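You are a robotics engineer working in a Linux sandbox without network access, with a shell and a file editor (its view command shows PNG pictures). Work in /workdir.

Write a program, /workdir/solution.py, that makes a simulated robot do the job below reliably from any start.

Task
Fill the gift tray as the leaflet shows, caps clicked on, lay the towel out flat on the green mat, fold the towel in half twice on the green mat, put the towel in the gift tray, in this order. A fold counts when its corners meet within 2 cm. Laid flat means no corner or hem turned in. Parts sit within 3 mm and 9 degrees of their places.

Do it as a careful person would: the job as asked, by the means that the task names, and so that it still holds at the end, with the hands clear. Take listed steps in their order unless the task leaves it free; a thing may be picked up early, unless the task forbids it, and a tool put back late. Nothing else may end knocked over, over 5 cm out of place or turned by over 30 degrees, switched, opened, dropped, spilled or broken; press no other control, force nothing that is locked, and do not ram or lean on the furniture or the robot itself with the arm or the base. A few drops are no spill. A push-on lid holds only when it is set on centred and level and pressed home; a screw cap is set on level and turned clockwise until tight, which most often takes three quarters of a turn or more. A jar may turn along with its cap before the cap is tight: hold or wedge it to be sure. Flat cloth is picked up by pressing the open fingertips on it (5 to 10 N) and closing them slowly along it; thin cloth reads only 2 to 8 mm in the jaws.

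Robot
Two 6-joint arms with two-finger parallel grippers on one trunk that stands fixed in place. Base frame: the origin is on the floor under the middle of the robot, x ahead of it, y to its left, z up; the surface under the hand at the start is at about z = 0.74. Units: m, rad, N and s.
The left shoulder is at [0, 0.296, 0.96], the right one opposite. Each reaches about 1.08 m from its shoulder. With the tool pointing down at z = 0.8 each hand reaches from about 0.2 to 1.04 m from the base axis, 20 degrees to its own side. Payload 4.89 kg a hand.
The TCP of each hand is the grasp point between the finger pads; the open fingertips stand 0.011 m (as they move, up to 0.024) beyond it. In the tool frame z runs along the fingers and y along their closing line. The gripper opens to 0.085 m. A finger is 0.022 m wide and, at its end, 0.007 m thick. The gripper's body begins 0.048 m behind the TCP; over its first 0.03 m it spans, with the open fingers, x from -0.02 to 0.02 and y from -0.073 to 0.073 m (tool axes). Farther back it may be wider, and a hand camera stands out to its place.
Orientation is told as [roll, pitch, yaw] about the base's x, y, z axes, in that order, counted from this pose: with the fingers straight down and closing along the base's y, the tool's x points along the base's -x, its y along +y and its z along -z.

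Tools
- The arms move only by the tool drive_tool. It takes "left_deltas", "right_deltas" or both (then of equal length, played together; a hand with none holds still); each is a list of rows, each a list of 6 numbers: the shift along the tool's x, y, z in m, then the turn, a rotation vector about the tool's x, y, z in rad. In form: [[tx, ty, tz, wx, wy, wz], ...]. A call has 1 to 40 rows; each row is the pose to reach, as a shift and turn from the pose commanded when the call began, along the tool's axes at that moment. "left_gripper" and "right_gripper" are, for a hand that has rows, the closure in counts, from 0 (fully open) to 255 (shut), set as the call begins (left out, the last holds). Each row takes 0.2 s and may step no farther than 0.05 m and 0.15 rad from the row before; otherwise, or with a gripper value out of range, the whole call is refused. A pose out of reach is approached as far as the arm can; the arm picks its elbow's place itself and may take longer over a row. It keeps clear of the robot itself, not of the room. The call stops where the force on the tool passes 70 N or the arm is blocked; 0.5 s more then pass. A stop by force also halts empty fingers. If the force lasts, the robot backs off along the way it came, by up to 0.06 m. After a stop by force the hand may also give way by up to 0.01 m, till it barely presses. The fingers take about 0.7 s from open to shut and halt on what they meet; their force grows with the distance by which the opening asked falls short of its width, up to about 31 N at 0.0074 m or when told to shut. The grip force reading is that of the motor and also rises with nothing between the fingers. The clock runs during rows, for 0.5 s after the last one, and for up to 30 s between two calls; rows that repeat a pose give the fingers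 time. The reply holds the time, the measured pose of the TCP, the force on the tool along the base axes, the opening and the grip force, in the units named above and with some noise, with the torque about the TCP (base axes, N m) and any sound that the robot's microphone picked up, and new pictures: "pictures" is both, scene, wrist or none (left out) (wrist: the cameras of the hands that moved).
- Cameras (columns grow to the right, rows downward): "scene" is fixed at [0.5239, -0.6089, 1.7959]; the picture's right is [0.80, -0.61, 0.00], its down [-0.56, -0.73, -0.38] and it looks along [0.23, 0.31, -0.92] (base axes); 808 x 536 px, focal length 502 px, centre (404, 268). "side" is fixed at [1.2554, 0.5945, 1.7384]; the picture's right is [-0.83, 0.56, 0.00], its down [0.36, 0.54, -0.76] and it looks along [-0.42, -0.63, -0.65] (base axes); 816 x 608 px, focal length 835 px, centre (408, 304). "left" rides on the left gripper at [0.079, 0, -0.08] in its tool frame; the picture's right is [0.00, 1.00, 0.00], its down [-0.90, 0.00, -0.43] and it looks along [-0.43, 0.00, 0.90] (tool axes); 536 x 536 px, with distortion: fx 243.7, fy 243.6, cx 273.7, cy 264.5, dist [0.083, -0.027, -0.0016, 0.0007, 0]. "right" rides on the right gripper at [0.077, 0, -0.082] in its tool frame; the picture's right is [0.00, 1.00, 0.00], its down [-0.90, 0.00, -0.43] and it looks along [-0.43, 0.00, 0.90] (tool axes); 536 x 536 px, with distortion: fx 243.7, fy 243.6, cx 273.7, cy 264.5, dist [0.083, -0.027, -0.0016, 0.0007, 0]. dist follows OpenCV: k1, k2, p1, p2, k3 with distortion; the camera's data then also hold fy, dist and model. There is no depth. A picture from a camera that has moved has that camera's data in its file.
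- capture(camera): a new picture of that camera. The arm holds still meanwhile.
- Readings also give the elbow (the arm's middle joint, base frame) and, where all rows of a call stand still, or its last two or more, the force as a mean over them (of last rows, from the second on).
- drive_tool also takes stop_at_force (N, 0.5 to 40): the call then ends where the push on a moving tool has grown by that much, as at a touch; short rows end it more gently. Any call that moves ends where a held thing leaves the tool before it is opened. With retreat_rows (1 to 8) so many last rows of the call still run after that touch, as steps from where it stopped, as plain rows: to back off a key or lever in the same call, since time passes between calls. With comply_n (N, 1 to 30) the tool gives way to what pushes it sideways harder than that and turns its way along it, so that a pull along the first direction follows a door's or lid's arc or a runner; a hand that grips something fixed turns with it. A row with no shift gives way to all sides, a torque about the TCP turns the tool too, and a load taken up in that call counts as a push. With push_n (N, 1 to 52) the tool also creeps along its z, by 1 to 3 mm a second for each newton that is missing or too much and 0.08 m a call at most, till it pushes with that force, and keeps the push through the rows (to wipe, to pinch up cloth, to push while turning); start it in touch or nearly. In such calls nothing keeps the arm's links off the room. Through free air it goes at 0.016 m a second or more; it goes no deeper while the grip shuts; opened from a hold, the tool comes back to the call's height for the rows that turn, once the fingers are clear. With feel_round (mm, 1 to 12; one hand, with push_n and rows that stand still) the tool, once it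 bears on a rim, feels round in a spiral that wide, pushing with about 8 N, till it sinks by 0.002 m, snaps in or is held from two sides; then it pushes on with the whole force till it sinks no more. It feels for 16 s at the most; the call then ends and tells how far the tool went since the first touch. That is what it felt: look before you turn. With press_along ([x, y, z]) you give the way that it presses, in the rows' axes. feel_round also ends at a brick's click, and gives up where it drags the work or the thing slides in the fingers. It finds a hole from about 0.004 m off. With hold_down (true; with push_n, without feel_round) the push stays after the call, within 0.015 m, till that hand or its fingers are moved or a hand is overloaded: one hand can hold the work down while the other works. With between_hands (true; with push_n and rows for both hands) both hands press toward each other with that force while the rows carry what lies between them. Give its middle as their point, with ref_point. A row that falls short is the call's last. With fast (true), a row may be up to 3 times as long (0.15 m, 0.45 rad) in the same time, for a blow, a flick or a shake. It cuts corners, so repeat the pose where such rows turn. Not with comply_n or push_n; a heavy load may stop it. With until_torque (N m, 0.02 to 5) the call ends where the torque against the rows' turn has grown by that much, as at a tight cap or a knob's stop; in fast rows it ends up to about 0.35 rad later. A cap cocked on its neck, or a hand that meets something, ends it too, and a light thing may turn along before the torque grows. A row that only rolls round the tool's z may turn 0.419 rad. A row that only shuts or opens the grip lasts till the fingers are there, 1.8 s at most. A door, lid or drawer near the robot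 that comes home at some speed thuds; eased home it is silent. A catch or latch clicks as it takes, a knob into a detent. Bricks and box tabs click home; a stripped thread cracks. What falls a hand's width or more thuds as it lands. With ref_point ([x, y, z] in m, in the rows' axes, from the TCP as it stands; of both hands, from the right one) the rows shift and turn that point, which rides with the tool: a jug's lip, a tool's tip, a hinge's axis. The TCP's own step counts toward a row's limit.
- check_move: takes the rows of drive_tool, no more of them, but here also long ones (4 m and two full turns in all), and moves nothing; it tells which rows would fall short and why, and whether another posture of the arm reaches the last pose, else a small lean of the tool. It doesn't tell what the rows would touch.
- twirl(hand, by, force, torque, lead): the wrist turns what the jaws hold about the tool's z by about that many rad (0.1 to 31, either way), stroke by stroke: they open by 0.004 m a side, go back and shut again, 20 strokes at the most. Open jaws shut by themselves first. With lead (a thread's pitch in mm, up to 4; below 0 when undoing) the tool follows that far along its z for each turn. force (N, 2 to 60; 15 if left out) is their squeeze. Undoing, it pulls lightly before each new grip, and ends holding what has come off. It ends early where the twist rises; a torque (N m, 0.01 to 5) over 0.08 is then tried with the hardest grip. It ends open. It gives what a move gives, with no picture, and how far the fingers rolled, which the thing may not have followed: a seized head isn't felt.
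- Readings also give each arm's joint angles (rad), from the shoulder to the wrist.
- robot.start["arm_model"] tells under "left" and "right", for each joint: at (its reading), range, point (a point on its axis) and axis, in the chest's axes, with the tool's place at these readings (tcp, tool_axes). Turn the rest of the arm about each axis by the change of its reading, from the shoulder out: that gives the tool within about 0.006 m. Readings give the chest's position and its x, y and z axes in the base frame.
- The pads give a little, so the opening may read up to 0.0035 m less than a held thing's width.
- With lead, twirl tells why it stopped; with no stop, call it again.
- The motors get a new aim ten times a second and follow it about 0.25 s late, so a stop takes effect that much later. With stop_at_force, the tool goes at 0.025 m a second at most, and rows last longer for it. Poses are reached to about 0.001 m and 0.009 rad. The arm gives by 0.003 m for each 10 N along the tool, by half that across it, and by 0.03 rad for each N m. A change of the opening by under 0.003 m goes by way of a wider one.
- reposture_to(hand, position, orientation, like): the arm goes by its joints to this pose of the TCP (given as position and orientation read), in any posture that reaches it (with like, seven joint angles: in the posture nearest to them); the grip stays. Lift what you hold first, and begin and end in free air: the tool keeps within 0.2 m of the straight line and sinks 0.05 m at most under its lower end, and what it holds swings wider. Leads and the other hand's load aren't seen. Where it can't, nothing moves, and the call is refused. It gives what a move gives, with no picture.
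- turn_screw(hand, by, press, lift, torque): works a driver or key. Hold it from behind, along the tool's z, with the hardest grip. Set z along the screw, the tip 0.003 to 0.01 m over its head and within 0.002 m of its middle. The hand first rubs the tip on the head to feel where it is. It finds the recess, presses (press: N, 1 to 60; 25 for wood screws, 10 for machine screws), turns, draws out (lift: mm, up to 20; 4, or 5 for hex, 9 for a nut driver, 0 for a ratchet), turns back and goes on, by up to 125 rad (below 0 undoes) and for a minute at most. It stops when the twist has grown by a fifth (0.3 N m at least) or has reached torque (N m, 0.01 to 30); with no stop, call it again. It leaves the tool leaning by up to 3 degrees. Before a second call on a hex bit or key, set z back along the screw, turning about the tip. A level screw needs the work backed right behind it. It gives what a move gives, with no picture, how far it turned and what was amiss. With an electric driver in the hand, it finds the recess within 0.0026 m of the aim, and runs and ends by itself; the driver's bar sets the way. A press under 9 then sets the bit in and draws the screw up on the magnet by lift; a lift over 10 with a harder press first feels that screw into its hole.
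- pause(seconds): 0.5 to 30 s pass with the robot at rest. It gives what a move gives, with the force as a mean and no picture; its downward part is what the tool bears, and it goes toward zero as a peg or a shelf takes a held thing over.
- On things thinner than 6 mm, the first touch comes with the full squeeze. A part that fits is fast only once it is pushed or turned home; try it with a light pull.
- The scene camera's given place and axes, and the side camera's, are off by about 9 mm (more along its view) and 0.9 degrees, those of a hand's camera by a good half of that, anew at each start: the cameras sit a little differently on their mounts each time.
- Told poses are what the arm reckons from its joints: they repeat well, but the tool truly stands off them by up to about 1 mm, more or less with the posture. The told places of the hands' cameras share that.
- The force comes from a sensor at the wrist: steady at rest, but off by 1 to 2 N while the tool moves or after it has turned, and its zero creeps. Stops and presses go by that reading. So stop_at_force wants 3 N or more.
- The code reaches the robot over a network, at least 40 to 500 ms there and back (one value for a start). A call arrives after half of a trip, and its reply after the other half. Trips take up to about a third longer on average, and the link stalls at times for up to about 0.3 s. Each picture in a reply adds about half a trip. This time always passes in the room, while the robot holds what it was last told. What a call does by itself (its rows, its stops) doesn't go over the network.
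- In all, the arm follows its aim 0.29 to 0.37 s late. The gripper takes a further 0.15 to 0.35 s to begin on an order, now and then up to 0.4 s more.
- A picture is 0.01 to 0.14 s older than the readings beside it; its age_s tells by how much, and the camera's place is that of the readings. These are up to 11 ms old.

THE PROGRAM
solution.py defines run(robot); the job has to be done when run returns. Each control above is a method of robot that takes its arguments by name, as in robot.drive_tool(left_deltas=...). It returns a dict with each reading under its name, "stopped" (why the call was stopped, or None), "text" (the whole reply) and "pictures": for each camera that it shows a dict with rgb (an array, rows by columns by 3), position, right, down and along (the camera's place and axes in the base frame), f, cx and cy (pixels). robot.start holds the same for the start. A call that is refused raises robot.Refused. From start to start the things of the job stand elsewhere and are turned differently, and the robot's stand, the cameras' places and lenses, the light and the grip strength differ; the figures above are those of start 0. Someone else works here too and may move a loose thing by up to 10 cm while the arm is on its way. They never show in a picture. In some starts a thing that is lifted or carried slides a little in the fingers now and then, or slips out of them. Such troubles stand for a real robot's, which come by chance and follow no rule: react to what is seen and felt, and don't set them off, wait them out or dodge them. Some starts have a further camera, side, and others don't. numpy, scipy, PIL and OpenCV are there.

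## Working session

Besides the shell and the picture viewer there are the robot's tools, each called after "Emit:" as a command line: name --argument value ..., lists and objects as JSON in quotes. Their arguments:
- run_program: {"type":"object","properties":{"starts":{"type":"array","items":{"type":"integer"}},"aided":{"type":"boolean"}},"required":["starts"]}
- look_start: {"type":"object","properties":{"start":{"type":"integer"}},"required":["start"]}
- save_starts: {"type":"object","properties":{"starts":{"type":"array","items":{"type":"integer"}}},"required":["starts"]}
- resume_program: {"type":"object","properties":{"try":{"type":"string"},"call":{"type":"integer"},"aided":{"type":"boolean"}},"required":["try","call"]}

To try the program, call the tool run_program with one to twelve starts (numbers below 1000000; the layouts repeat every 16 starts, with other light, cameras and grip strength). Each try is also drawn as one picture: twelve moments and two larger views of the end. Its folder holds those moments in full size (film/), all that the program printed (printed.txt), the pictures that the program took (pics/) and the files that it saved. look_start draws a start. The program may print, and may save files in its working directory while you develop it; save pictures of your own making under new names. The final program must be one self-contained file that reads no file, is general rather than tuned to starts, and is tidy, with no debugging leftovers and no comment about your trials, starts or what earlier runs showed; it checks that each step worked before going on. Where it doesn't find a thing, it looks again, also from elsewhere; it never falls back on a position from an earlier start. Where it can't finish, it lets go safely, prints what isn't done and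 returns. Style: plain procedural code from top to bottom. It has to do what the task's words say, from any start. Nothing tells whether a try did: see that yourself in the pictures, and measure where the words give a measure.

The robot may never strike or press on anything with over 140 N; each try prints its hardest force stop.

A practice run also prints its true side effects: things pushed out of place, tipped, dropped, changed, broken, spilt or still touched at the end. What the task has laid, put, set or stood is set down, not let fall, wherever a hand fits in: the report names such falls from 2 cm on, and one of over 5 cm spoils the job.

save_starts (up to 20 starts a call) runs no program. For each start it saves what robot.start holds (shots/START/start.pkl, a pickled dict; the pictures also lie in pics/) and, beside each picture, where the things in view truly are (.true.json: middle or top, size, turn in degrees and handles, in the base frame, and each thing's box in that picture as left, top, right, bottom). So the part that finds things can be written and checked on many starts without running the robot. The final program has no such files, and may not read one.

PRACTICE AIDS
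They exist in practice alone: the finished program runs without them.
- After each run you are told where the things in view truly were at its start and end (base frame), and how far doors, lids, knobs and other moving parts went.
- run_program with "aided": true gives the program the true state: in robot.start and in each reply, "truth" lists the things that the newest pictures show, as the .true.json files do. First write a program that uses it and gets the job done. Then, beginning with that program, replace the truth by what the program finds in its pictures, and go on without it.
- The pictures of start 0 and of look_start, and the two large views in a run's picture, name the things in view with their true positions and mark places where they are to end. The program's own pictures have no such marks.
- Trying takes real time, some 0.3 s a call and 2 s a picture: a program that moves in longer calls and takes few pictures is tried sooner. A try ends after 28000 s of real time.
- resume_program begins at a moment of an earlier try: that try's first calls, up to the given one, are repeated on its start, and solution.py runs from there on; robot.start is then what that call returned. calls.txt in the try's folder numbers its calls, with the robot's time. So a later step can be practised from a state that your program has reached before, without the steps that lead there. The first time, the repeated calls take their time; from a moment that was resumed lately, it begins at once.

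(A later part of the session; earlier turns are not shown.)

```bash
cd /workdir && cat src/shapes.py src/find.py
```

```text
# ---------------------------------------------------------------- shapes; a pose is a pair (point, axes)

def placed(pose, points):
    return np.asarray(points, float) @ pose[1].T + pose[0]


def relative(pose, points):
    return (np.asarray(points, float) - pose[0]) @ pose[1]


def compose(first, second):
    return placed(first, second[0]), first[1] @ second[1]


def inverse(pose):
    return -pose[1].T @ pose[0], pose[1].T


def upright(point, yaw=0.0):
    return np.array(point, float), turn(UP * yaw)


def tilt_of(pose):
    return math.acos(np.clip(pose[1][2, 2], -1, 1))


def ring(length, width, z, corner=0.0, x=0.0, y=0.0):
    """A level rectangle with rounded corners, counter-clockwise from above."""
    centres = rectangle(vec(x, y, z), length / 2 - corner, width / 2 - corner)
    arc = np.linspace(0, math.pi / 2, 2 + int(corner * 600)) if corner else [0.0]
    return np.array([centre + corner * heading(k * math.pi / 2 + a) for k, centre in enumerate(centres) for a in arc])


def circle(diameter, z, x=0.0):
    return ring(diameter, diameter, z, diameter / 2, x)


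def convex(points):
    """A convex solid as its corners and its face planes."""
    hull = spatial.ConvexHull(points)
    return np.asarray(points)[hull.vertices], np.unique(hull.equations.round(5), axis=0)


def block(length, width, low, high, corner=0.0, bevel=0.0, x=0.0, y=0.0):
    levels = ((low, bevel), (low + bevel, 0.0), (high - bevel, 0.0), (high, bevel))
    return convex(np.vstack([ring(length - 2 * cut, width - 2 * cut, z, max(corner - cut, 0.0), x, y) for z, cut in levels]))


def drum(diameter, low, high, bevel):
    return block(diameter, diameter, low, high, diameter / 2, bevel)


def box(low, high):
    corners = np.stack(np.meshgrid(*zip(low, high)), axis=-1).reshape(-1, 3)
    return corners, np.vstack([np.column_stack([np.eye(3), -high]), np.column_stack([-np.eye(3), low])])


# Each thing has its origin under its middle. Marks are the lines that show on it from above, and its tint is the
# colour of its top, as colour_ratios gives it, against the grey of the table.
TRAY_FLOOR = 0.006
BOARD_TOP = 0.011
CARD_HOLDER = vec(-0.148, -0.035, BOARD_TOP)
POCKETS = {"card": -0.076, "case": -0.0401, "tin": 0.0114, "bottle": 0.061}
SHAPES = {
    "tray": {"height": 0.024, "marks": [ring(0.345, 0.198, 0.024), ring(0.331, 0.184, 0.024)],
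             "solids": [block(0.345, 0.198, 0.0, TRAY_FLOOR), block(0.006, 0.198, 0.0, 0.016, x=0.104)]
             + [block(0.345, 0.007, 0.0, 0.024, y=side * 0.0955) for side in (1, -1)]
             + [block(0.007, 0.198, 0.0, 0.024, x=side * 0.169) for side in (1, -1)]},
    "board": {"height": BOARD_TOP, "marks": [ring(0.34, 0.15, BOARD_TOP)],
              "solids": [block(0.34, 0.15, 0.0, BOARD_TOP)]},
    "insert": {"height": 0.032, "tint": (0.21, -0.3), "solids": [block(0.181, 0.055, 0.0, 0.032)],
               "marks": [ring(0.1813, 0.0552, 0.032, 0.003), ring(0.0036, 0.0451, 0.032, x=POCKETS["card"]),
                         ring(0.0371, 0.0371, 0.032, x=POCKETS["case"]), circle(0.0354, 0.032, POCKETS["tin"]),
                         circle(0.0272, 0.032, POCKETS["bottle"])]},
    "bottle": {"height": 0.08, "tint": (0.0, 0.0), "marks": [circle(0.0118, 0.08)],
               "solids": [drum(0.026, 0.0, 0.062, 0.0018), drum(0.0185, 0.05, 0.068, 0.001), drum(0.0118, 0.06, 0.08, 0.0003)]},
    "card": {"height": 0.052, "tint": (0.06, -0.12), "marks": [ring(0.003, 0.044, 0.052)],
             "solids": [block(0.003, 0.044, 0.0, 0.052)]},
    "case": {"height": 0.018, "tint": (0.38, 0.69), "solids": [block(0.0345, 0.0345, 0.0, 0.018, 0.007, 0.002)],
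             "marks": [ring(0.0335, 0.0335, 0.0172, 0.0065), ring(0.0101, 0.0101, 0.018, y=-0.0108)]},
    "lid": {"height": 0.012, "tint": (0.17, 0.36), "marks": [circle(0.0347, 0.012)], "solids": [drum(0.0355, 0.0, 0.012, 0.0005)]},
    "cap": {"height": 0.023, "tint": (0.17, 0.36), "marks": [circle(0.025, 0.023)], "solids": [drum(0.0255, 0.0, 0.023, 0.0004)]},
    "tin": {"height": 0.032, "tint": (0.0, 0.05), "marks": [circle(0.028, 0.032)],
            "solids": [drum(0.034, 0.0, 0.028, 0.0016), drum(0.0284, 0.02, 0.032, 0.0005)]},
}
THINGS = tuple(SHAPES)
FLAT_THINGS = ("tray", "board")
PURPLE = ("case", "lid", "cap")
ROUND = ("bottle", "tin", "lid", "cap")


def middle_of(name, pose):
    return placed(pose, UP * SHAPES[name]["height"] / 2)


def hidden(points, eye, planes, margin):
    """Which points a convex solid, grown by margin, hides from the eye."""
    outside = points @ planes[:, :3].T + planes[:, 3] - margin
    rate = (eye - points) @ planes[:, :3].T
    crossing = -outside / np.where(np.abs(rate) < 1e-9, 1e-9, rate)
    enter = np.where(rate <= -1e-9, crossing, 0.0).max(axis=1)
    leave = np.where(rate > -1e-9, crossing, 1.0).min(axis=1)
    return np.maximum(enter, 0.0) < leave


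# ---------------------------------------------------------------- fitting a shape to pictures

def features(view):
    """Keep with a view its picture, smoothed and with a fourth channel for purple, and the gripper as it stood."""
    if "smooth" not in view:
        smooth = cv2.GaussianBlur(view["rgb"].astype(np.float32), (0, 0), 0.6)
        view["smooth"] = np.dstack([smooth, cv2.GaussianBlur(smooth @ np.float32([1.1, -2.0, 0.9]), (0, 0), 0.8)])
        view["frame"] = np.pad(np.ones(np.array(smooth.shape[:2]) - 6, np.uint8), 3)
        view["free"] = free_pixels(view)
        tints = np.dstack(colour_ratios(view["rgb"]))
        grey = (np.linalg.norm(tints, axis=2) < 0.25) & (smooth[..., 1] > 50) & (view["free"] > 0)
        view["tints"] = tints - (np.median(tints[grey], axis=0) if grey.any() else 0.0)
        view["gripper"] = [box(*corners) for corners in gripper_boxes(view["opening"])]
    return view


def visible_edges(name, pose, view, others):
    """Points and tangents, a few pixels apart, on those edges of a thing that the camera has in sight."""
    shape = SHAPES[name]
    eye = relative(pose, view["place"])
    loops = list(shape["marks"]) if eye[2] > shape["height"] else []
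    for corners, _ in shape["solids"] if name not in FLAT_THINGS + ("insert",) else []:
        pixels = project(view, placed(pose, corners)).astype(np.float32)
        loops.append(corners[cv2.convexHull(pixels, clockwise=True, returnPoints=False)[:, 0]])
    points, tangents = [np.zeros((0, 3))], [np.zeros((0, 3))]
    for loop in loops:
        legs = np.roll(loop, -1, axis=0) - loop
        pixels = project(view, placed(pose, loop))
        length = np.r_[0, np.cumsum(np.linalg.norm(np.roll(pixels, -1, axis=0) - pixels, axis=1))]
        steps = np.arange(1.0, length[-1], max(2.5, length[-1] / 150))
        leg = np.searchsorted(length, steps) - 1
        points.append(loop[leg] + legs[leg] * ((steps - length[leg]) / np.diff(length)[leg])[:, None])
        tangents.append(legs[leg] / np.linalg.norm(legs[leg], axis=1, keepdims=True))
    points, tangents = np.vstack(points), np.vstack(tangents) @ pose[1].T
    covered = np.zeros(len(points), bool)
    for _, planes in shape["solids"]:
        covered |= hidden(points, eye, planes, -0.0004)
    points = placed(pose, points)
    covers = [(view["tool"], view["gripper"], 0.0015)]
    covers += [(others[n], SHAPES[n]["solids"], -0.002 if n in FLAT_THINGS else 0.0015) for n in others if n != name]
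    for other, solids, margin in covers:
        local, eye = relative(other, points), relative(other, view["place"])
        for _, planes in solids:
            covered |= hidden(local, eye, planes, margin)
    pixels = project(view, points)
    covered |= (pixels < 3).any(axis=1) | (pixels > np.array(view["frame"].shape[::-1]) - 4).any(axis=1)
    return points[~covered], tangents[~covered]


LEVEL = vec(0.02, 0.02, 0.0002, 0.0005, 0.0005, 0.3)
FREE = vec(0.02, 0.02, 0.01, 0.2, 0.2, 0.3)


def fit_pose(name, pose, views, spread, others=None, reaches=(3, 2, 2)):
    """Move a thing's pose till its edges lie on those of the pictures; returns it and the share of edges found."""
    moved, score = np.zeros(6), 0.0
    for reach in reaches:
        centre, rows = middle_of(name, pose), [np.zeros((0, 8))]
        for view in map(features, views):
            points, tangents = visible_edges(name, pose, view, others or {})
            if len(points):
                found, normals, strength = find_edges(view, view["smooth"], view["frame"], points, tangents, reach)
                pixels = project(view, points)
                slope = np.column_stack([np.sum((project(view, points + e * 1e-4) - pixels) * normals, axis=1) / 1e-4
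                                         for e in np.eye(3)])
                strength = np.maximum(strength, 0.0) ** 2
                rows.append(np.column_stack([slope, np.cross(points - centre, slope), np.sum((found - pixels) * normals, axis=1),
                                             strength / (strength + 14.0 ** 2)]))
        rows = np.vstack(rows)
        if len(rows) < 20:
            return pose, 0.0
        slopes, misses, trust = rows[:, :6], rows[:, 6], rows[:, 7]
        step = np.zeros(6)
        for width in reach * np.array([1.0, 0.6, 0.4, 0.3, 0.3]):
            weights = trust / (1 + ((misses - slopes @ step) / width) ** 2) ** 2 / width ** 2
            step = np.linalg.solve((slopes.T * weights) @ slopes + np.diag(spread ** -2.0),
                                   slopes.T @ (weights * misses) - moved / spread ** 2)
        moved += step
        pose = centre + step[:3] + turn(step[3:]) @ (pose[0] - centre), turn(step[3:]) @ pose[1]
        score = float(np.sum(trust * np.exp(-(misses - slopes @ step) ** 2)) / (len(rows) + 10))
    return pose, score


# ---------------------------------------------------------------- searching the table for a thing

CELL = 0.002


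def search_grid(z):
    return plan_grid(on_mat(0.05, -0.56), 0.32, 0.32, z, CELL)


def mean_from_above(views, z, measure):
    """Bring the views down on a level grid and average a measure of them wherever they see it."""
    grid, total, count = search_grid(z), 0.0, 0.0
    for view in map(features, views):
        pixels = project(view, grid)
        seen = cv2.erode(sample(view["free"], pixels), np.ones((3, 3)))
        total, count = total + seen * measure(view, pixels), count + seen
    return total / np.maximum(count, 2.5)


def edge_direction(view, pixels):
    """Edges as complex numbers: the size tells how clear they are and the angle is twice that of their normal."""
    logs = np.log(sample(view["smooth"][..., :3], pixels) + 20)
    tensor = ((cv2.Sobel(logs, cv2.CV_32F, 0, 1) + 1j * cv2.Sobel(logs, cv2.CV_32F, 1, 0)) ** 2).sum(axis=2)
    return tensor / (np.abs(tensor) + 0.25)


def is_purple(view, pixels):
    tints = sample(view["tints"], pixels)
    return (tints[..., 1] > 0.14) & (tints[..., 0] > 0.04)


def peaks(score, count):
    rows, columns = np.nonzero(score == ndimage.maximum_filter(score, 11))
    order = np.argsort(-score[rows, columns])[:count]
    return zip(rows[order], columns[order])


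def mark_matches(name, views, floor, yaws, count):
    """The upright poses on a level floor at which a thing's marks best match the edges that the views agree on."""
    grid = search_grid(floor)
    field = fft.fft2(mean_from_above(views, floor + SHAPES[name]["height"], edge_direction))
    points, tangents = map(np.vstack, zip(*[outline(mark, CELL / 2) for mark in SHAPES[name]["marks"]]))
    spacing = np.minimum(np.linalg.norm(points - np.roll(points, 1, axis=0), axis=1), CELL)
    best, best_yaw = np.full(grid.shape[:2], -np.inf), np.zeros(grid.shape[:2])
    for yaw in yaws:
        cells = np.round(points @ turn(UP * yaw).T / CELL).astype(int)
        pattern = np.zeros(grid.shape[:2], np.complex64)
        np.add.at(pattern, (cells[:, 0], cells[:, 1]), -spacing * (tangents[:, 0] + 1j * tangents[:, 1]) ** 2 * np.exp(2j * yaw))
        score = fft.ifft2(field * fft.fft2(pattern).conj()).real
        best, best_yaw = np.maximum(score, best), np.where(score > best, yaw, best_yaw)
    return [upright(grid[cell], best_yaw[cell]) for cell in peaks(best, count)]


def floor_under(point, things):
    """The height of the board, the tray's floor or the table at a place."""
    for name, height in (("board", BOARD_TOP), ("tray", TRAY_FLOOR)):
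        if name in things and (np.abs(relative(things[name], point)) <= SHAPES[name]["marks"][0].max(axis=0))[:2].all():
            return TABLE + height
    return TABLE


def posed_about_middle(name, middle, axes):
    return middle - axes[:, 2] * SHAPES[name]["height"] / 2, axes


def first_guesses(name, views, things):
    """Rough poses that are worth a closer fit."""
    if name in FLAT_THINGS:
        point, axes = mark_matches(name, views, TABLE, state["mat"][1] + np.arange(-0.3, 0.3, 0.015), 1)[0]
        return [(point + vec(x, y, 0), axes) for x in (-0.006, 0, 0.006) for y in (-0.006, 0, 0.006)]
    guesses = [compose(things["board"], upright(CARD_HOLDER))] if name == "card" and "board" in things else []
    yaws = [0.0] if name in ROUND else np.arange(0, 2 * math.pi, 0.005 / half_sizes(name).max())
    for floor in (TABLE, TABLE + BOARD_TOP / 2, TABLE + BOARD_TOP):
        guesses += mark_matches(name, views, floor, yaws, 2 if name == "insert" else 8)
    if name in PURPLE:
        purple = cv2.GaussianBlur(mean_from_above(views, TABLE + 0.018, is_purple).astype(np.float32), (0, 0), 4)
        for point in [search_grid(TABLE)[cell] for cell in peaks(purple, 6) if purple[cell] > 0.2]:
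            foot = at_height(point, floor_under(point, things))
            guesses += [upright(foot, yaw) for yaw in ([0.0] if name in ROUND else np.arange(12) * math.pi / 6)]
            if name == "cap":
                guesses += [posed_about_middle(name, foot + UP * 0.013, turn(heading(yaw) * math.pi / 2))
                            for yaw in np.arange(4) * math.pi / 4]
    return guesses


def half_sizes(name):
    return SHAPES[name]["solids"][0][0].max(axis=0)[:2]


def has_its_tint(name, pose, views):
    """Whether the top of a part, or the side of one that lies, shows the part's colour."""
    half = half_sizes(name) if name in PURPLE else SHAPES[name]["marks"][0].max(axis=0)[:2]
    spots = placed(pose, outline(ring(*half, SHAPES[name]["height"] * (1.0 if tilt_of(pose) < 1 else 0.5)), half.max() / 3)[0])
    pixels = [(view, project(view, spots)[None]) for view in map(features, views)]
    tints = np.vstack([sample(view["tints"], p)[sample(view["free"], p) > 0] for view, p in pixels])
    state["dev_tint"] = np.median(tints, axis=0)
    return len(tints) > 0 and norm(np.median(tints, axis=0) - SHAPES[name]["tint"]) < 0.17


def depth_inside(name, pose, points):
    """How deep points lie inside a thing; below zero they are at least that far outside."""
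    local = relative(pose, points)
    return np.max([-(local @ planes[:, :3].T + planes[:, 3]).max(axis=-1) for _, planes in SHAPES[name]["solids"]], axis=0)


def best_views(views, point, count):
    """The views that have a point in sight, the nearest first."""
    seeing = [view for view in map(features, views) if sample(view["free"], project(view, point)[None, None])[0, 0]]
    return sorted(seeing, key=lambda view: norm(view["place"] - point))[:count]


def levelled(name, pose, things):
    """The pose upright on whatever is under it."""
    middle = middle_of(name, pose)
    floor = TABLE if name in FLAT_THINGS else floor_under(middle, things)
    return upright(at_height(middle, floor), bearing(pose[1][:, 0] + np.cross(pose[1][:, 1], UP)))


def corners_of(name, pose):
    return placed(pose, np.vstack([corners for corners, _ in SHAPES[name]["solids"]]))


def could_rest(name, pose, things):
    """Whether a tilted part lies on its side or leans on another thing."""
    corners = corners_of(name, pose)
    lowest = corners[np.argmin(corners[:, 2])]
    rim = placed(pose, outline(ring(*2 * half_sizes(name), 0.0, 0.99 * half_sizes(name)[0] * (name in ROUND)), 0.002)[0])
    raised = rim[rim[:, 2] > lowest[2] + 0.004]
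    leans = len(raised) and any(depth_inside(other, things[other], raised).max() > -0.004 for other in things)
    return abs(lowest[2] - floor_under(lowest, things)) < 0.005 and (leans or tilt_of(pose) > 1.4)


def settle(name, pose, views, things):
    """The best fit near a rough pose: upright on its floor, unless a tilted pose is clearly better."""
    level = fit_pose(name, levelled(name, pose, things), views, LEVEL, things)
    if name in FLAT_THINGS:
        return level
    size, middle = half_sizes(name).max(), middle_of(name, pose)
    starts = [pose] + [posed_about_middle(name, middle, turn(pose[1] @ heading(k * math.pi / 2) * 0.008 / size) @ pose[1])
                       for k in range(4)]
    fits = [fit_pose(name, start, views, FREE, things, (6, 4, 2, 2)) for start in starts]
    fits = [(pose, score) for pose, score in fits
            if tilt_of(pose) > 0.003 / size and score > level[1] + 0.04 and could_rest(name, pose, things)]
    return max(fits, key=lambda fit: fit[1], default=level)


def search(name, views, things):
    """The pose of a thing in the views, or None; things are the poses of the others, as far as they are known."""
    others = {other: pose for other, pose in things.items() if other != name}
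    fits = []
    for pose in first_guesses(name, views, others):
        middle = middle_of(name, pose)
        if not any(depth_inside(other, others[other], middle) > -0.004 for other in others if other not in FLAT_THINGS):
            seeing = best_views(views, middle, 4)
            if len(seeing) > 1 and (name in FLAT_THINGS or has_its_tint(name, pose, seeing)):
                spread = FREE if tilt_of(pose) > 0.1 or name == "insert" else LEVEL
                fits.append(fit_pose(name, pose, seeing, spread, others, (5, 3, 2) if name in PURPLE else (2, 2)) + (seeing,))
    fits = [settle(name, pose, seeing, others) for pose, _, seeing in sorted(fits, key=lambda fit: -fit[1])[:3]]
    state["dev_fits"] = fits
    pose, score = max(fits, key=lambda fit: fit[1], default=(None, 0.0))
    return pose if score > 0.3 else None


def find_leaflet(views, tray):
    """The foot of the leaflet's right edge, found with the dark drawing of the tray that is printed beside it."""
    y, z = np.meshgrid(np.arange(-0.22, 0.14, CELL), np.arange(0.02, 0.11, 0.003))
    best = (0.0, 0.19, -0.15)
    for foot in np.arange(0.18, 0.225, 0.005):
        face = placed(tray, np.stack([foot + 0.364 * z, y, z], axis=-1))
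        steps = []
        for view in best_views(views, placed(tray, (0.22, -0.06, 0.06)), 4):
            pixels = project(view, face)
            step = np.abs(cv2.Sobel(np.log(sample(view["smooth"][..., :3], pixels) + 20), cv2.CV_32F, 1, 0)).max(axis=2)
            steps.append(np.ma.masked_array(ndimage.maximum_filter1d(step, 3, axis=1), sample(view["free"], pixels) == 0))
        profile = np.ma.median(np.ma.vstack(steps), axis=0).filled(0)
        match = profile[:-56] + profile[27:-29] + profile[56:]
        best = max(best, (match.max(), foot, y[0, match.argmax()]))
    return compose(tray, upright((best[1] - 0.008, best[2] - 0.003, 0)))
```

```bash
cd /workdir && cat src/grasp.py src/fill.py src/e5.py src/dev.py
```

```text
# ---------------------------------------------------------------- choosing how to hold a part

ARM = "right"
POCKET_DEPTHS = {"card": 0.018, "case": 0.007, "tin": 0.012, "bottle": 0.022}
# For each part: what it goes in or on, its place there, and how far it slides in.
SEATS = {
    "insert": ("tray", upright((0.1365, 0, TRAY_FLOOR), -math.pi / 2), 0.018),
    "lid": ("tin", upright((0, 0, 0.026)), 0.006),
    "cap": ("bottle", upright((0, 0, 0.0625)), 0.018),
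    **{name: ("insert", upright((POCKETS[name], 0, 0.032 - depth)), depth) for name, depth in POCKET_DEPTHS.items()},
}
# For each part: its width between the fingers, the stretch of its height that they may bear on, the yaws
# at which they can close on it, and in how many ways it can be turned in its place.
ANY_YAW = np.arange(24) * math.pi / 12
GRIPS = {
    "insert": (0.055, 0.0205, 0.032, ANY_YAW[::12], 1),
    "tin": (0.034, 0.0145, 0.027, ANY_YAW, 24),
    "bottle": (0.026, 0.034, 0.06, ANY_YAW, 24),
    "lid": (0.0355, 0.0022, 0.012, ANY_YAW, 24),
    "cap": (0.0255, 0.005, 0.023, ANY_YAW, 24),
    "card": (0.003, 0.03, 0.052, ANY_YAW[6::12], 2),
    "case": (0.0345, 0.009, 0.017, ANY_YAW[::6], 1),
}
LEANS = np.arange(-8, 9) * 0.1
SHAPES["leaflet"] = {"solids": [convex([(x, y, z) for y in (0, 0.43) for x, z in ((0, 0), (0.21, 0), (0.098, 0.27))])]}
SHAPES["table"] = {"solids": [block(3.0, 3.0, -1.0, 0.0)]}


@functools.lru_cache(None)
def hand_points(width):
    """Points all over the gripper, its camera and the wrist, in tool axes."""
    boxes = gripper_boxes(width) + [(vec(0.04, -0.016, -0.115), vec(0.1, 0.016, -0.068)),
                                    (vec(-0.066, -0.02, -0.12), vec(-0.04, 0.02, -0.07)),
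                                    (vec(-0.045, -0.045, -0.3), vec(0.045, 0.045, -0.15))]
    return np.vstack([box_points(low, high, max(0.004, norm(high - low) / 10)) for low, high in boxes])


@functools.lru_cache(None)
def bounds(name):
    corners = corners_of(name, upright((0, 0, 0)))
    return corners.min(axis=0), corners.max(axis=0)


def obstacles(without=()):
    things = dict(state["things"], table=upright(on_mat(0, 0)))
    return {name: pose for name, pose in things.items() if name not in without}


def gaps(points, things, limit=0.012):
    """How far some points stay from each thing, up to a limit."""
    found = []
    for name, pose in things.items():
        low, high = bounds(name)
        local = relative(pose, points)
        near = points[((local > low - limit) & (local < high + limit)).all(axis=1)]
        found.append(min(limit, -depth_inside(name, pose, near).max()) if len(near) else limit)
    return np.array(found)


def raised(pose, height):
    return pose[0] + UP * height, pose[1]


def backed(pose, distance):
    return pose[0] - pose[1][:, 2] * distance, pose[1]


def grasp(name, yaw, lean, bite=0.008, skew=0.0):
    """The tool's pose in a part's own frame; bite is how far the fingertips go past the part's axis."""
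    width, low, high = GRIPS[name][:3]
    axes = hand_axes(yaw, lean) @ turn([skew, 0, 0])
    tip = low + 0.011 * abs(math.sin(lean)) - 0.02 * abs(skew)
    bite = min(bite, (high - tip) / 2 / math.cos(lean))
    return UP * (tip + bite * math.cos(lean)) + axes[:, 2] * (bite - tip_length(width)), axes


def way_in(name):
    """How far behind a grasp the fingers are clear of the part."""
    return SHAPES[name]["height"] - GRIPS[name][1] + 0.008


def awkwardness(name, tool, play, lift, things):
    """A cost for taking or leaving a part in this tool pose, with the fingers opened by play; inf if it can't be."""
    if not all(in_reach(ARM, *pose, spare=0.004) for pose in (tool, raised(tool, lift), backed(tool, way_in(name)))):
        return math.inf
    room = gaps(placed(tool, hand_points(round(GRIPS[name][0] + play, 3))), things)
    _, spare, roll, _ = arm_posture(ARM, *raised(tool, lift))
    if room.min() < 0.001:
        return math.inf
    return np.sum((1 - room / 0.012) ** 2) + 4 * (1 + tool[1][2, 2]) + 0.02 * roll ** 2 + 20 * max(0.0, 0.03 - spare)


def plan_transfer(name, pose, goal, lift, skews=(0.0,)):
    """The best (cost, grasp for taking, grasp for leaving) to bring a part from its pose to a goal, or None."""
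    things = obstacles([name])
    yaws, ways = GRIPS[name][3:]
    plans = []
    for lean in LEANS:
        for bite, skew in [(bite, skew) for bite in (0.008, 0.001)[:1 + (tilt_of(pose) > 0.3)] for skew in skews]:
            grasps = [grasp(name, yaw, lean, bite, skew) for yaw in yaws]
            taking = [awkwardness(name, compose(pose, g), 0.014, 0.02, things) for g in grasps]
            if min(taking) < math.inf:
                leaving = [awkwardness(name, compose(goal, g), 0.008, lift, things) for g in grasps]
                plans += [(taking[i] + leaving[k] + 5 * abs(skew) + 30 * (0.008 - bite), grasps[i], grasps[k])
                          for i in range(len(yaws)) for k in range(len(yaws)) if (i - k) * ways % len(yaws) == 0]
    return min((plan for plan in plans if plan[0] < math.inf), key=lambda plan: plan[0], default=None)


def seat_of(name):
    base, place, _ = SEATS[name]
    return compose(state["things"][base], place)


def plan_stopover(name, pose):
    """Where no one grasp serves: a place in the tray's big compartment, and the plan for getting the part there."""
    options = []
    for yaw in ANY_YAW[::24 if name in ROUND else 2]:
        stop = compose(state["things"]["tray"], upright((-0.04, 0, TRAY_FLOOR), yaw))
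        if gaps(corners_of(name, raised(stop, 0.013)), obstacles([name])).min() > 0.01:
            onward = plan_transfer(name, stop, seat_of(name), SEATS[name][2] + 0.006)
            plan = onward and (plan_transfer(name, pose, stop, 0.02) or plan_transfer(name, pose, stop, 0.02, (-0.4, -0.3, -0.2, 0.2, 0.3, 0.4)))
            if plan:
                options.append((plan[0] + onward[0], stop, plan))
    return min(options, key=lambda option: option[0], default=(None, None, None))[1:]


# ---------------------------------------------------------------- moving among the parts

HELD = vec(0.002, 0.002, 0.0007, 0.02, 0.02, 0.02)


def go_to(tool, load=None, margin=0.012, **options):
    """Bring the hand to a pose by the lowest way that is free; load is the name of the part that it holds."""
    start, things = aim(ARM), obstacles([load])
    points = hand_points(round(opening(ARM), 2))
    if load:
        points = np.vstack([points, placed(state["held"], box_points(*bounds(load), 0.006))])
    for z in max(start[0][2], tool[0][2]) + np.arange(0.0, 0.2, 0.012):
        way = [(at_height(p, z), stretched_to(ARM, at_height(p, z), axes, 0.004)) for p, axes in (start, tool)]
        rows = straight_rows({ARM: way}, 0.012, 0.08)[ARM]
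        if all(gaps(placed(row, points), things, margin).min() >= margin for row in rows):
            break
    reply = travel({ARM: way + [tool]}, step=0.025 if load else 0.04, rest=2, **options)
    if reply["stopped"]:
        show("go_to stopped", ARM)
    return reply


def look_at(point, distance, yaw, lean=0.0):
    """A picture of a place, from as near to this distance as the things around it allow."""
    for extra in np.arange(0.0, 0.15, 0.01):
        tool = viewpoint(ARM, point, distance + extra, yaw, lean)
        if gaps(placed(tool, hand_points(0.085)), obstacles(), 0.035).min() >= 0.035:
            break
    view = make_view(go_to(tool, margin=0.03, grips={ARM: 0}, pictures="wrist")["pictures"][ARM], ARM)
    all_truth()
    return view


def survey():
    """Find the tray, the leaflet and all parts that are not in their places yet."""
    things, views = state["things"], []
    for name in THINGS:
        if name not in state["seated"]:
            things.pop(name, None)
    for spots in ([(0.08, -0.36, 0.0), (-0.12, -0.4, 0.0), (-0.14, -0.56, 0.5), (-0.14, -0.72, 0.0), (0.0, -0.66, -0.6),
                   (0.1, -0.74, 0.0), (0.14, -0.64, -0.7), (0.1, -0.56, 0.0)],
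                  [(x, y, -0.3) for x, y in ((0, -0.3), (-0.18, -0.48), (-0.18, -0.66), (-0.08, -0.8), (0.14, -0.8), (0.2, -0.6))]):
        views += [look_at(on_mat(x, y), 0.31, yaw) for x, y, yaw in spots]
        for name in THINGS:
            if name not in things:
                pose = search(name, views, {n: p for n, p in things.items() if n in THINGS})
                dev_compare("search", name, pose, [round(f[1], 2) for f in state["dev_fits"]])
                if pose is not None:
                    things[name] = pose
        if all(name in things for name in THINGS):
            break
    keep("survey", ([slim(v) for v in views], state["mat"], state["mount"], all_truth()))
    if "leaflet" not in things and "tray" in things:
        things["leaflet"] = find_leaflet(views, things["tray"])


def views_of(point, distance=0.17):
    out = arm_posture(ARM, point, hand_axes())[0]
    turns = sorted((out - 0.6, out + 0.6), key=lambda yaw: abs(yaw - tilt_and_yaw(ARM, *aim(ARM))[1]))
    return [look_at(point, distance, yaw, 0.1) for yaw in turns]


def seen_things(without):
    return {name: pose for name, pose in state["things"].items() if name in THINGS and name != without}


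def locate(name):
    """Measure a loose part from close by; where it is no longer there, search the whole table again."""
    for _ in range(3):
        if name in state["things"]:
            views = views_of(middle_of(name, state["things"][name]))
            pose, score = settle(name, state["things"][name], views, seen_things(name))
            dev_compare("locate", name, pose, round(score, 2))
            keep("locate_" + name, ([slim(v) for v in views], all_truth(), state["things"]))
            if score > 0.35:
                state["things"][name] = pose
                return pose
        survey()
    raise GiveUp("the %s is nowhere to be seen" % name)


def refit(name, views, spread=HELD):
    pose, score = fit_pose(name, state["things"][name], views, spread, seen_things(name), (4, 3, 2, 2))
    dev_compare("refit", name, pose, round(score, 2))
    state["things"][name] = pose
    return score


def pick(name, held):
    """Take a part with a grasp that is given in its own frame, and lift it a little."""
    tool = compose(state["things"][name], held)
    width = GRIPS[name][0]
    set_grip(ARM, counts(width + 0.014), rows=1)
    go_to(backed(tool, way_in(name)), pictures="wrist")
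    move(ARM, *tool, step=0.005, stop_at_force=6, rest=2)
    show("at " + name, ARM)
    set_grip(ARM, 255, rows=5)
    show("shut", ARM)
    state["held"] = inverse(held)
    view = make_view(move(ARM, *raised(tool, 0.02), step=0.008, rest=2, pictures="wrist")["pictures"][ARM], ARM)
    show("lifted", ARM)
    return in_hand(name, view)


def in_hand(name, view):
    expected = compose(view["tool"], state["held"])
    pose, score = fit_pose(name, expected, [view], HELD, seen_things(name), (4, 3, 2, 2))
    dev_compare("expected", name, expected)
    dev_compare("in hand", name, pose, round(score, 2))
    keep("hand_" + name, (slim(view), all_truth(), state["things"], expected))
    return pose


def release(name):
    set_grip(ARM, counts(GRIPS[name][0] + 0.008), rows=4)
    move(ARM, *backed(aim(ARM), way_in(name)), step=0.012, pictures="wrist")
    dev_compare("released", name, state["things"][name])


def set_down(name, held, goal, depth):
    """Lower the held part on to its place until it bears; returns how far above the goal it is."""
    tool = compose(goal, held)
    state["held"] = inverse(held)
    view = make_view(go_to(raised(tool, depth + 0.006), name, pictures="wrist")["pictures"][ARM], ARM)
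    in_hand(name, view)
    if name in POCKETS:
        dev_compare("insert here", "insert", *fit_pose("insert", state["things"]["insert"], [view], HELD, dict(seen_things("insert"), **{name: raised(goal, depth + 0.006)})))
    move(ARM, *raised(tool, -0.006), step=0.003, stop_at_force=6, pictures="wrist")
    show("down %.4f" % (measured(ARM)[0][2] - tool[0][2]), ARM)
    dev_compare("goal", name, goal)
    state["things"][name] = goal
    return tool


def fit_part(name):
    base, _, depth = SEATS[name]
    views = views_of(placed(state["things"][base], SEATS[name][1][0]) + UP * depth, 0.17)
    refit(base, views, LEVEL if base in ("tray", "insert") else HELD)
    keep("base_" + base, ([slim(v) for v in views], all_truth(), state["things"]))
    for _ in range(2):
        pose = locate(name)
        if name == "cap" and tilt_of(pose) > 1.3:
            keep("lying", ([slim(look_at(middle_of(name, pose), 0.17, yaw, 0.6)) for yaw in (0.0, 2.6, -2.6)], all_truth(), state["things"]))
            axis = pose[1][:, 2] * -np.sign(pose[1][0, 2])
            pose = state["things"][name] = posed_about_middle(name, middle_of(name, pose), turn(UP * bearing(axis)) @ turn([0, math.pi / 2, 0]))
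        plan = plan_transfer(name, pose, seat_of(name), depth + 0.006)
        if plan:
            break
        stop, plan = plan_stopover(name, pose)
        print("stopover")
        pick(name, plan[1])
        set_down(name, plan[2], stop, 0.014)
        release(name)
    pick(name, plan[1])
    tool = set_down(name, plan[2], seat_of(name), depth)
    down = list(-aim(ARM)[1][2])
    if name in ("lid", "cap"):
        set_grip(ARM, 255, rows=12, push_n=25, press_along=down, pictures="wrist")
        show("pressed %s" % (measured(ARM)[0] - tool[0]).round(4), ARM)
    elif measured(ARM)[0][2] - tool[0][2] > 0.003:
        set_grip(ARM, 255, rows=12, push_n=8, press_along=down, pictures="wrist")
        show("pushed %s" % (measured(ARM)[0] - tool[0]).round(4), ARM)
        if measured(ARM)[0][2] - tool[0][2] > 0.003:
            set_grip(ARM, 255, rows=4, push_n=8, feel_round=3, press_along=down, pictures="wrist")
            show("felt %s" % (measured(ARM)[0] - tool[0]).round(4), ARM)
    dev_compare("before release", name, state["things"][name])
    release(name)
    state["seated"].append(name)

def run(robot):
    begin(robot)
    state.update(things={}, seated=[])
    park('right')
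    park('left')
    state['mat']=rough_mat(look('scene'))
    all_truth()
    calibrate('right')
    survey()
    for name in ['insert','tin','bottle','lid','cap','card','case']:
        print('=====',name)
        try: fit_part(name)
        except Exception as e:
            import traceback; print(traceback.format_exc()); return
    keep('end',[slim(v) for v in views_of(state['things']['insert'][0])])
    park('right')
    show('end')

import time as _time, pickle as _pickle, builtins as _b
def print(*a):
    with open('log.txt','a') as f: _b.print(*a,file=f)
_N=[0]
def keep(tag,obj):
    _N[0]+=1
    with open(f'k{_N[0]:03d}_{tag}.pkl','wb') as f: _pickle.dump(obj,f)
_T0=_time.time()
def truth(name, key='centre'):
    for t in state['reply'].get('truth') or []:
        if t['name']==name and key in t: state.setdefault('truth',{})[name,key]=t
    return state['truth'][name,key]
def show(tag,hand=None):
    r=state['reply']
    s=f"[{tag}] t={r['time']} real={_time.time()-_T0:.0f} stop={(r['stopped'] or '')[11:62]}"
    for h in ([hand] if hand else HANDS):
        s+=f" | {h[0]} {r[h+'_position']} o={r[h+'_opening']} F={r[h+'_wrist_force']}"
    ex={k:v for k,v in r.items() if not any(k.startswith(a) for a in ('left','right','chest','truth','text','pictures','time','stopped','arm_model'))}
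    print(s,ex or '')
def snap(cam):
    r=state['robot'].capture(camera=cam)
    if 'truth' in r:
        state['reply']=dict(state['reply'],truth=r['truth'])
    return r['pictures'][cam]
def towel_truth():
    t=truth('towel'); print('   towel',t['own_corners'],t['lies_open'],t['top_z']); return np.array(t['own_corners'])

_TINS={0:(0.651,-0.702),1:(0.899,-0.581),2:(0.79,-0.623),3:(0.794,-0.605),4:(1.025,-0.635),5:(0.855,-0.754),6:(0.895,-0.754),7:(0.59,-0.694),8:(0.75,-0.76),9:(0.617,-0.568),10:(0.875,-0.735),11:(0.812,-0.735),12:(0.841,-0.773),13:(0.804,-0.752),14:(1.003,-0.718),15:(0.594,-0.75)}
def layout():
    if 'layout' not in state: state['layout']=_layout()
    return state['layout']
def _layout():
    c=truth('balm tin')['centre']
    return min(_TINS,key=lambda k:norm(np.array(_TINS[k])-c[:2]))
def dev_towel():
    try:
        t=truth('towel'); print('   towel',t['own_corners'],t['lies_open']); return t
    except KeyError: return None
LONG={'insert':'cork insert','bottle':'mist bottle','tin':'balm tin','case':'gift case','card':'gift card','cap':'mist cap','lid':'balm lid','tray':'gift tray','board':'gift board'}
def all_truth():
    for t in state['reply'].get('truth') or []:
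        if 'centre' in t: state.setdefault('truth',{})[t['name'],'centre']=t
    return {k[0]:v for k,v in state.get('truth',{}).items()}
def dev_compare(tag,name,pose,*more):
    t=all_truth().get(LONG[name])
    if pose is None or t is None: print('  ',tag,name,'pose',pose and middle_of(name,pose).round(4),'true',t and (t['centre'],t['tilt']),*more); return
    print('  ',tag,name,'true',t['centre'],'y',t['yaw'],'t',t['tilt'],'err',((middle_of(name,pose)-t['centre'])*1000).round(1),'yaw %.1f tilt %.1f'%(math.degrees(bearing(pose[1][:,0])),math.degrees(tilt_of(pose))),*more)
def slim(v):
    return {k:x for k,x in v.items() if k not in ('smooth','frame','free','tints','gripper')}
```

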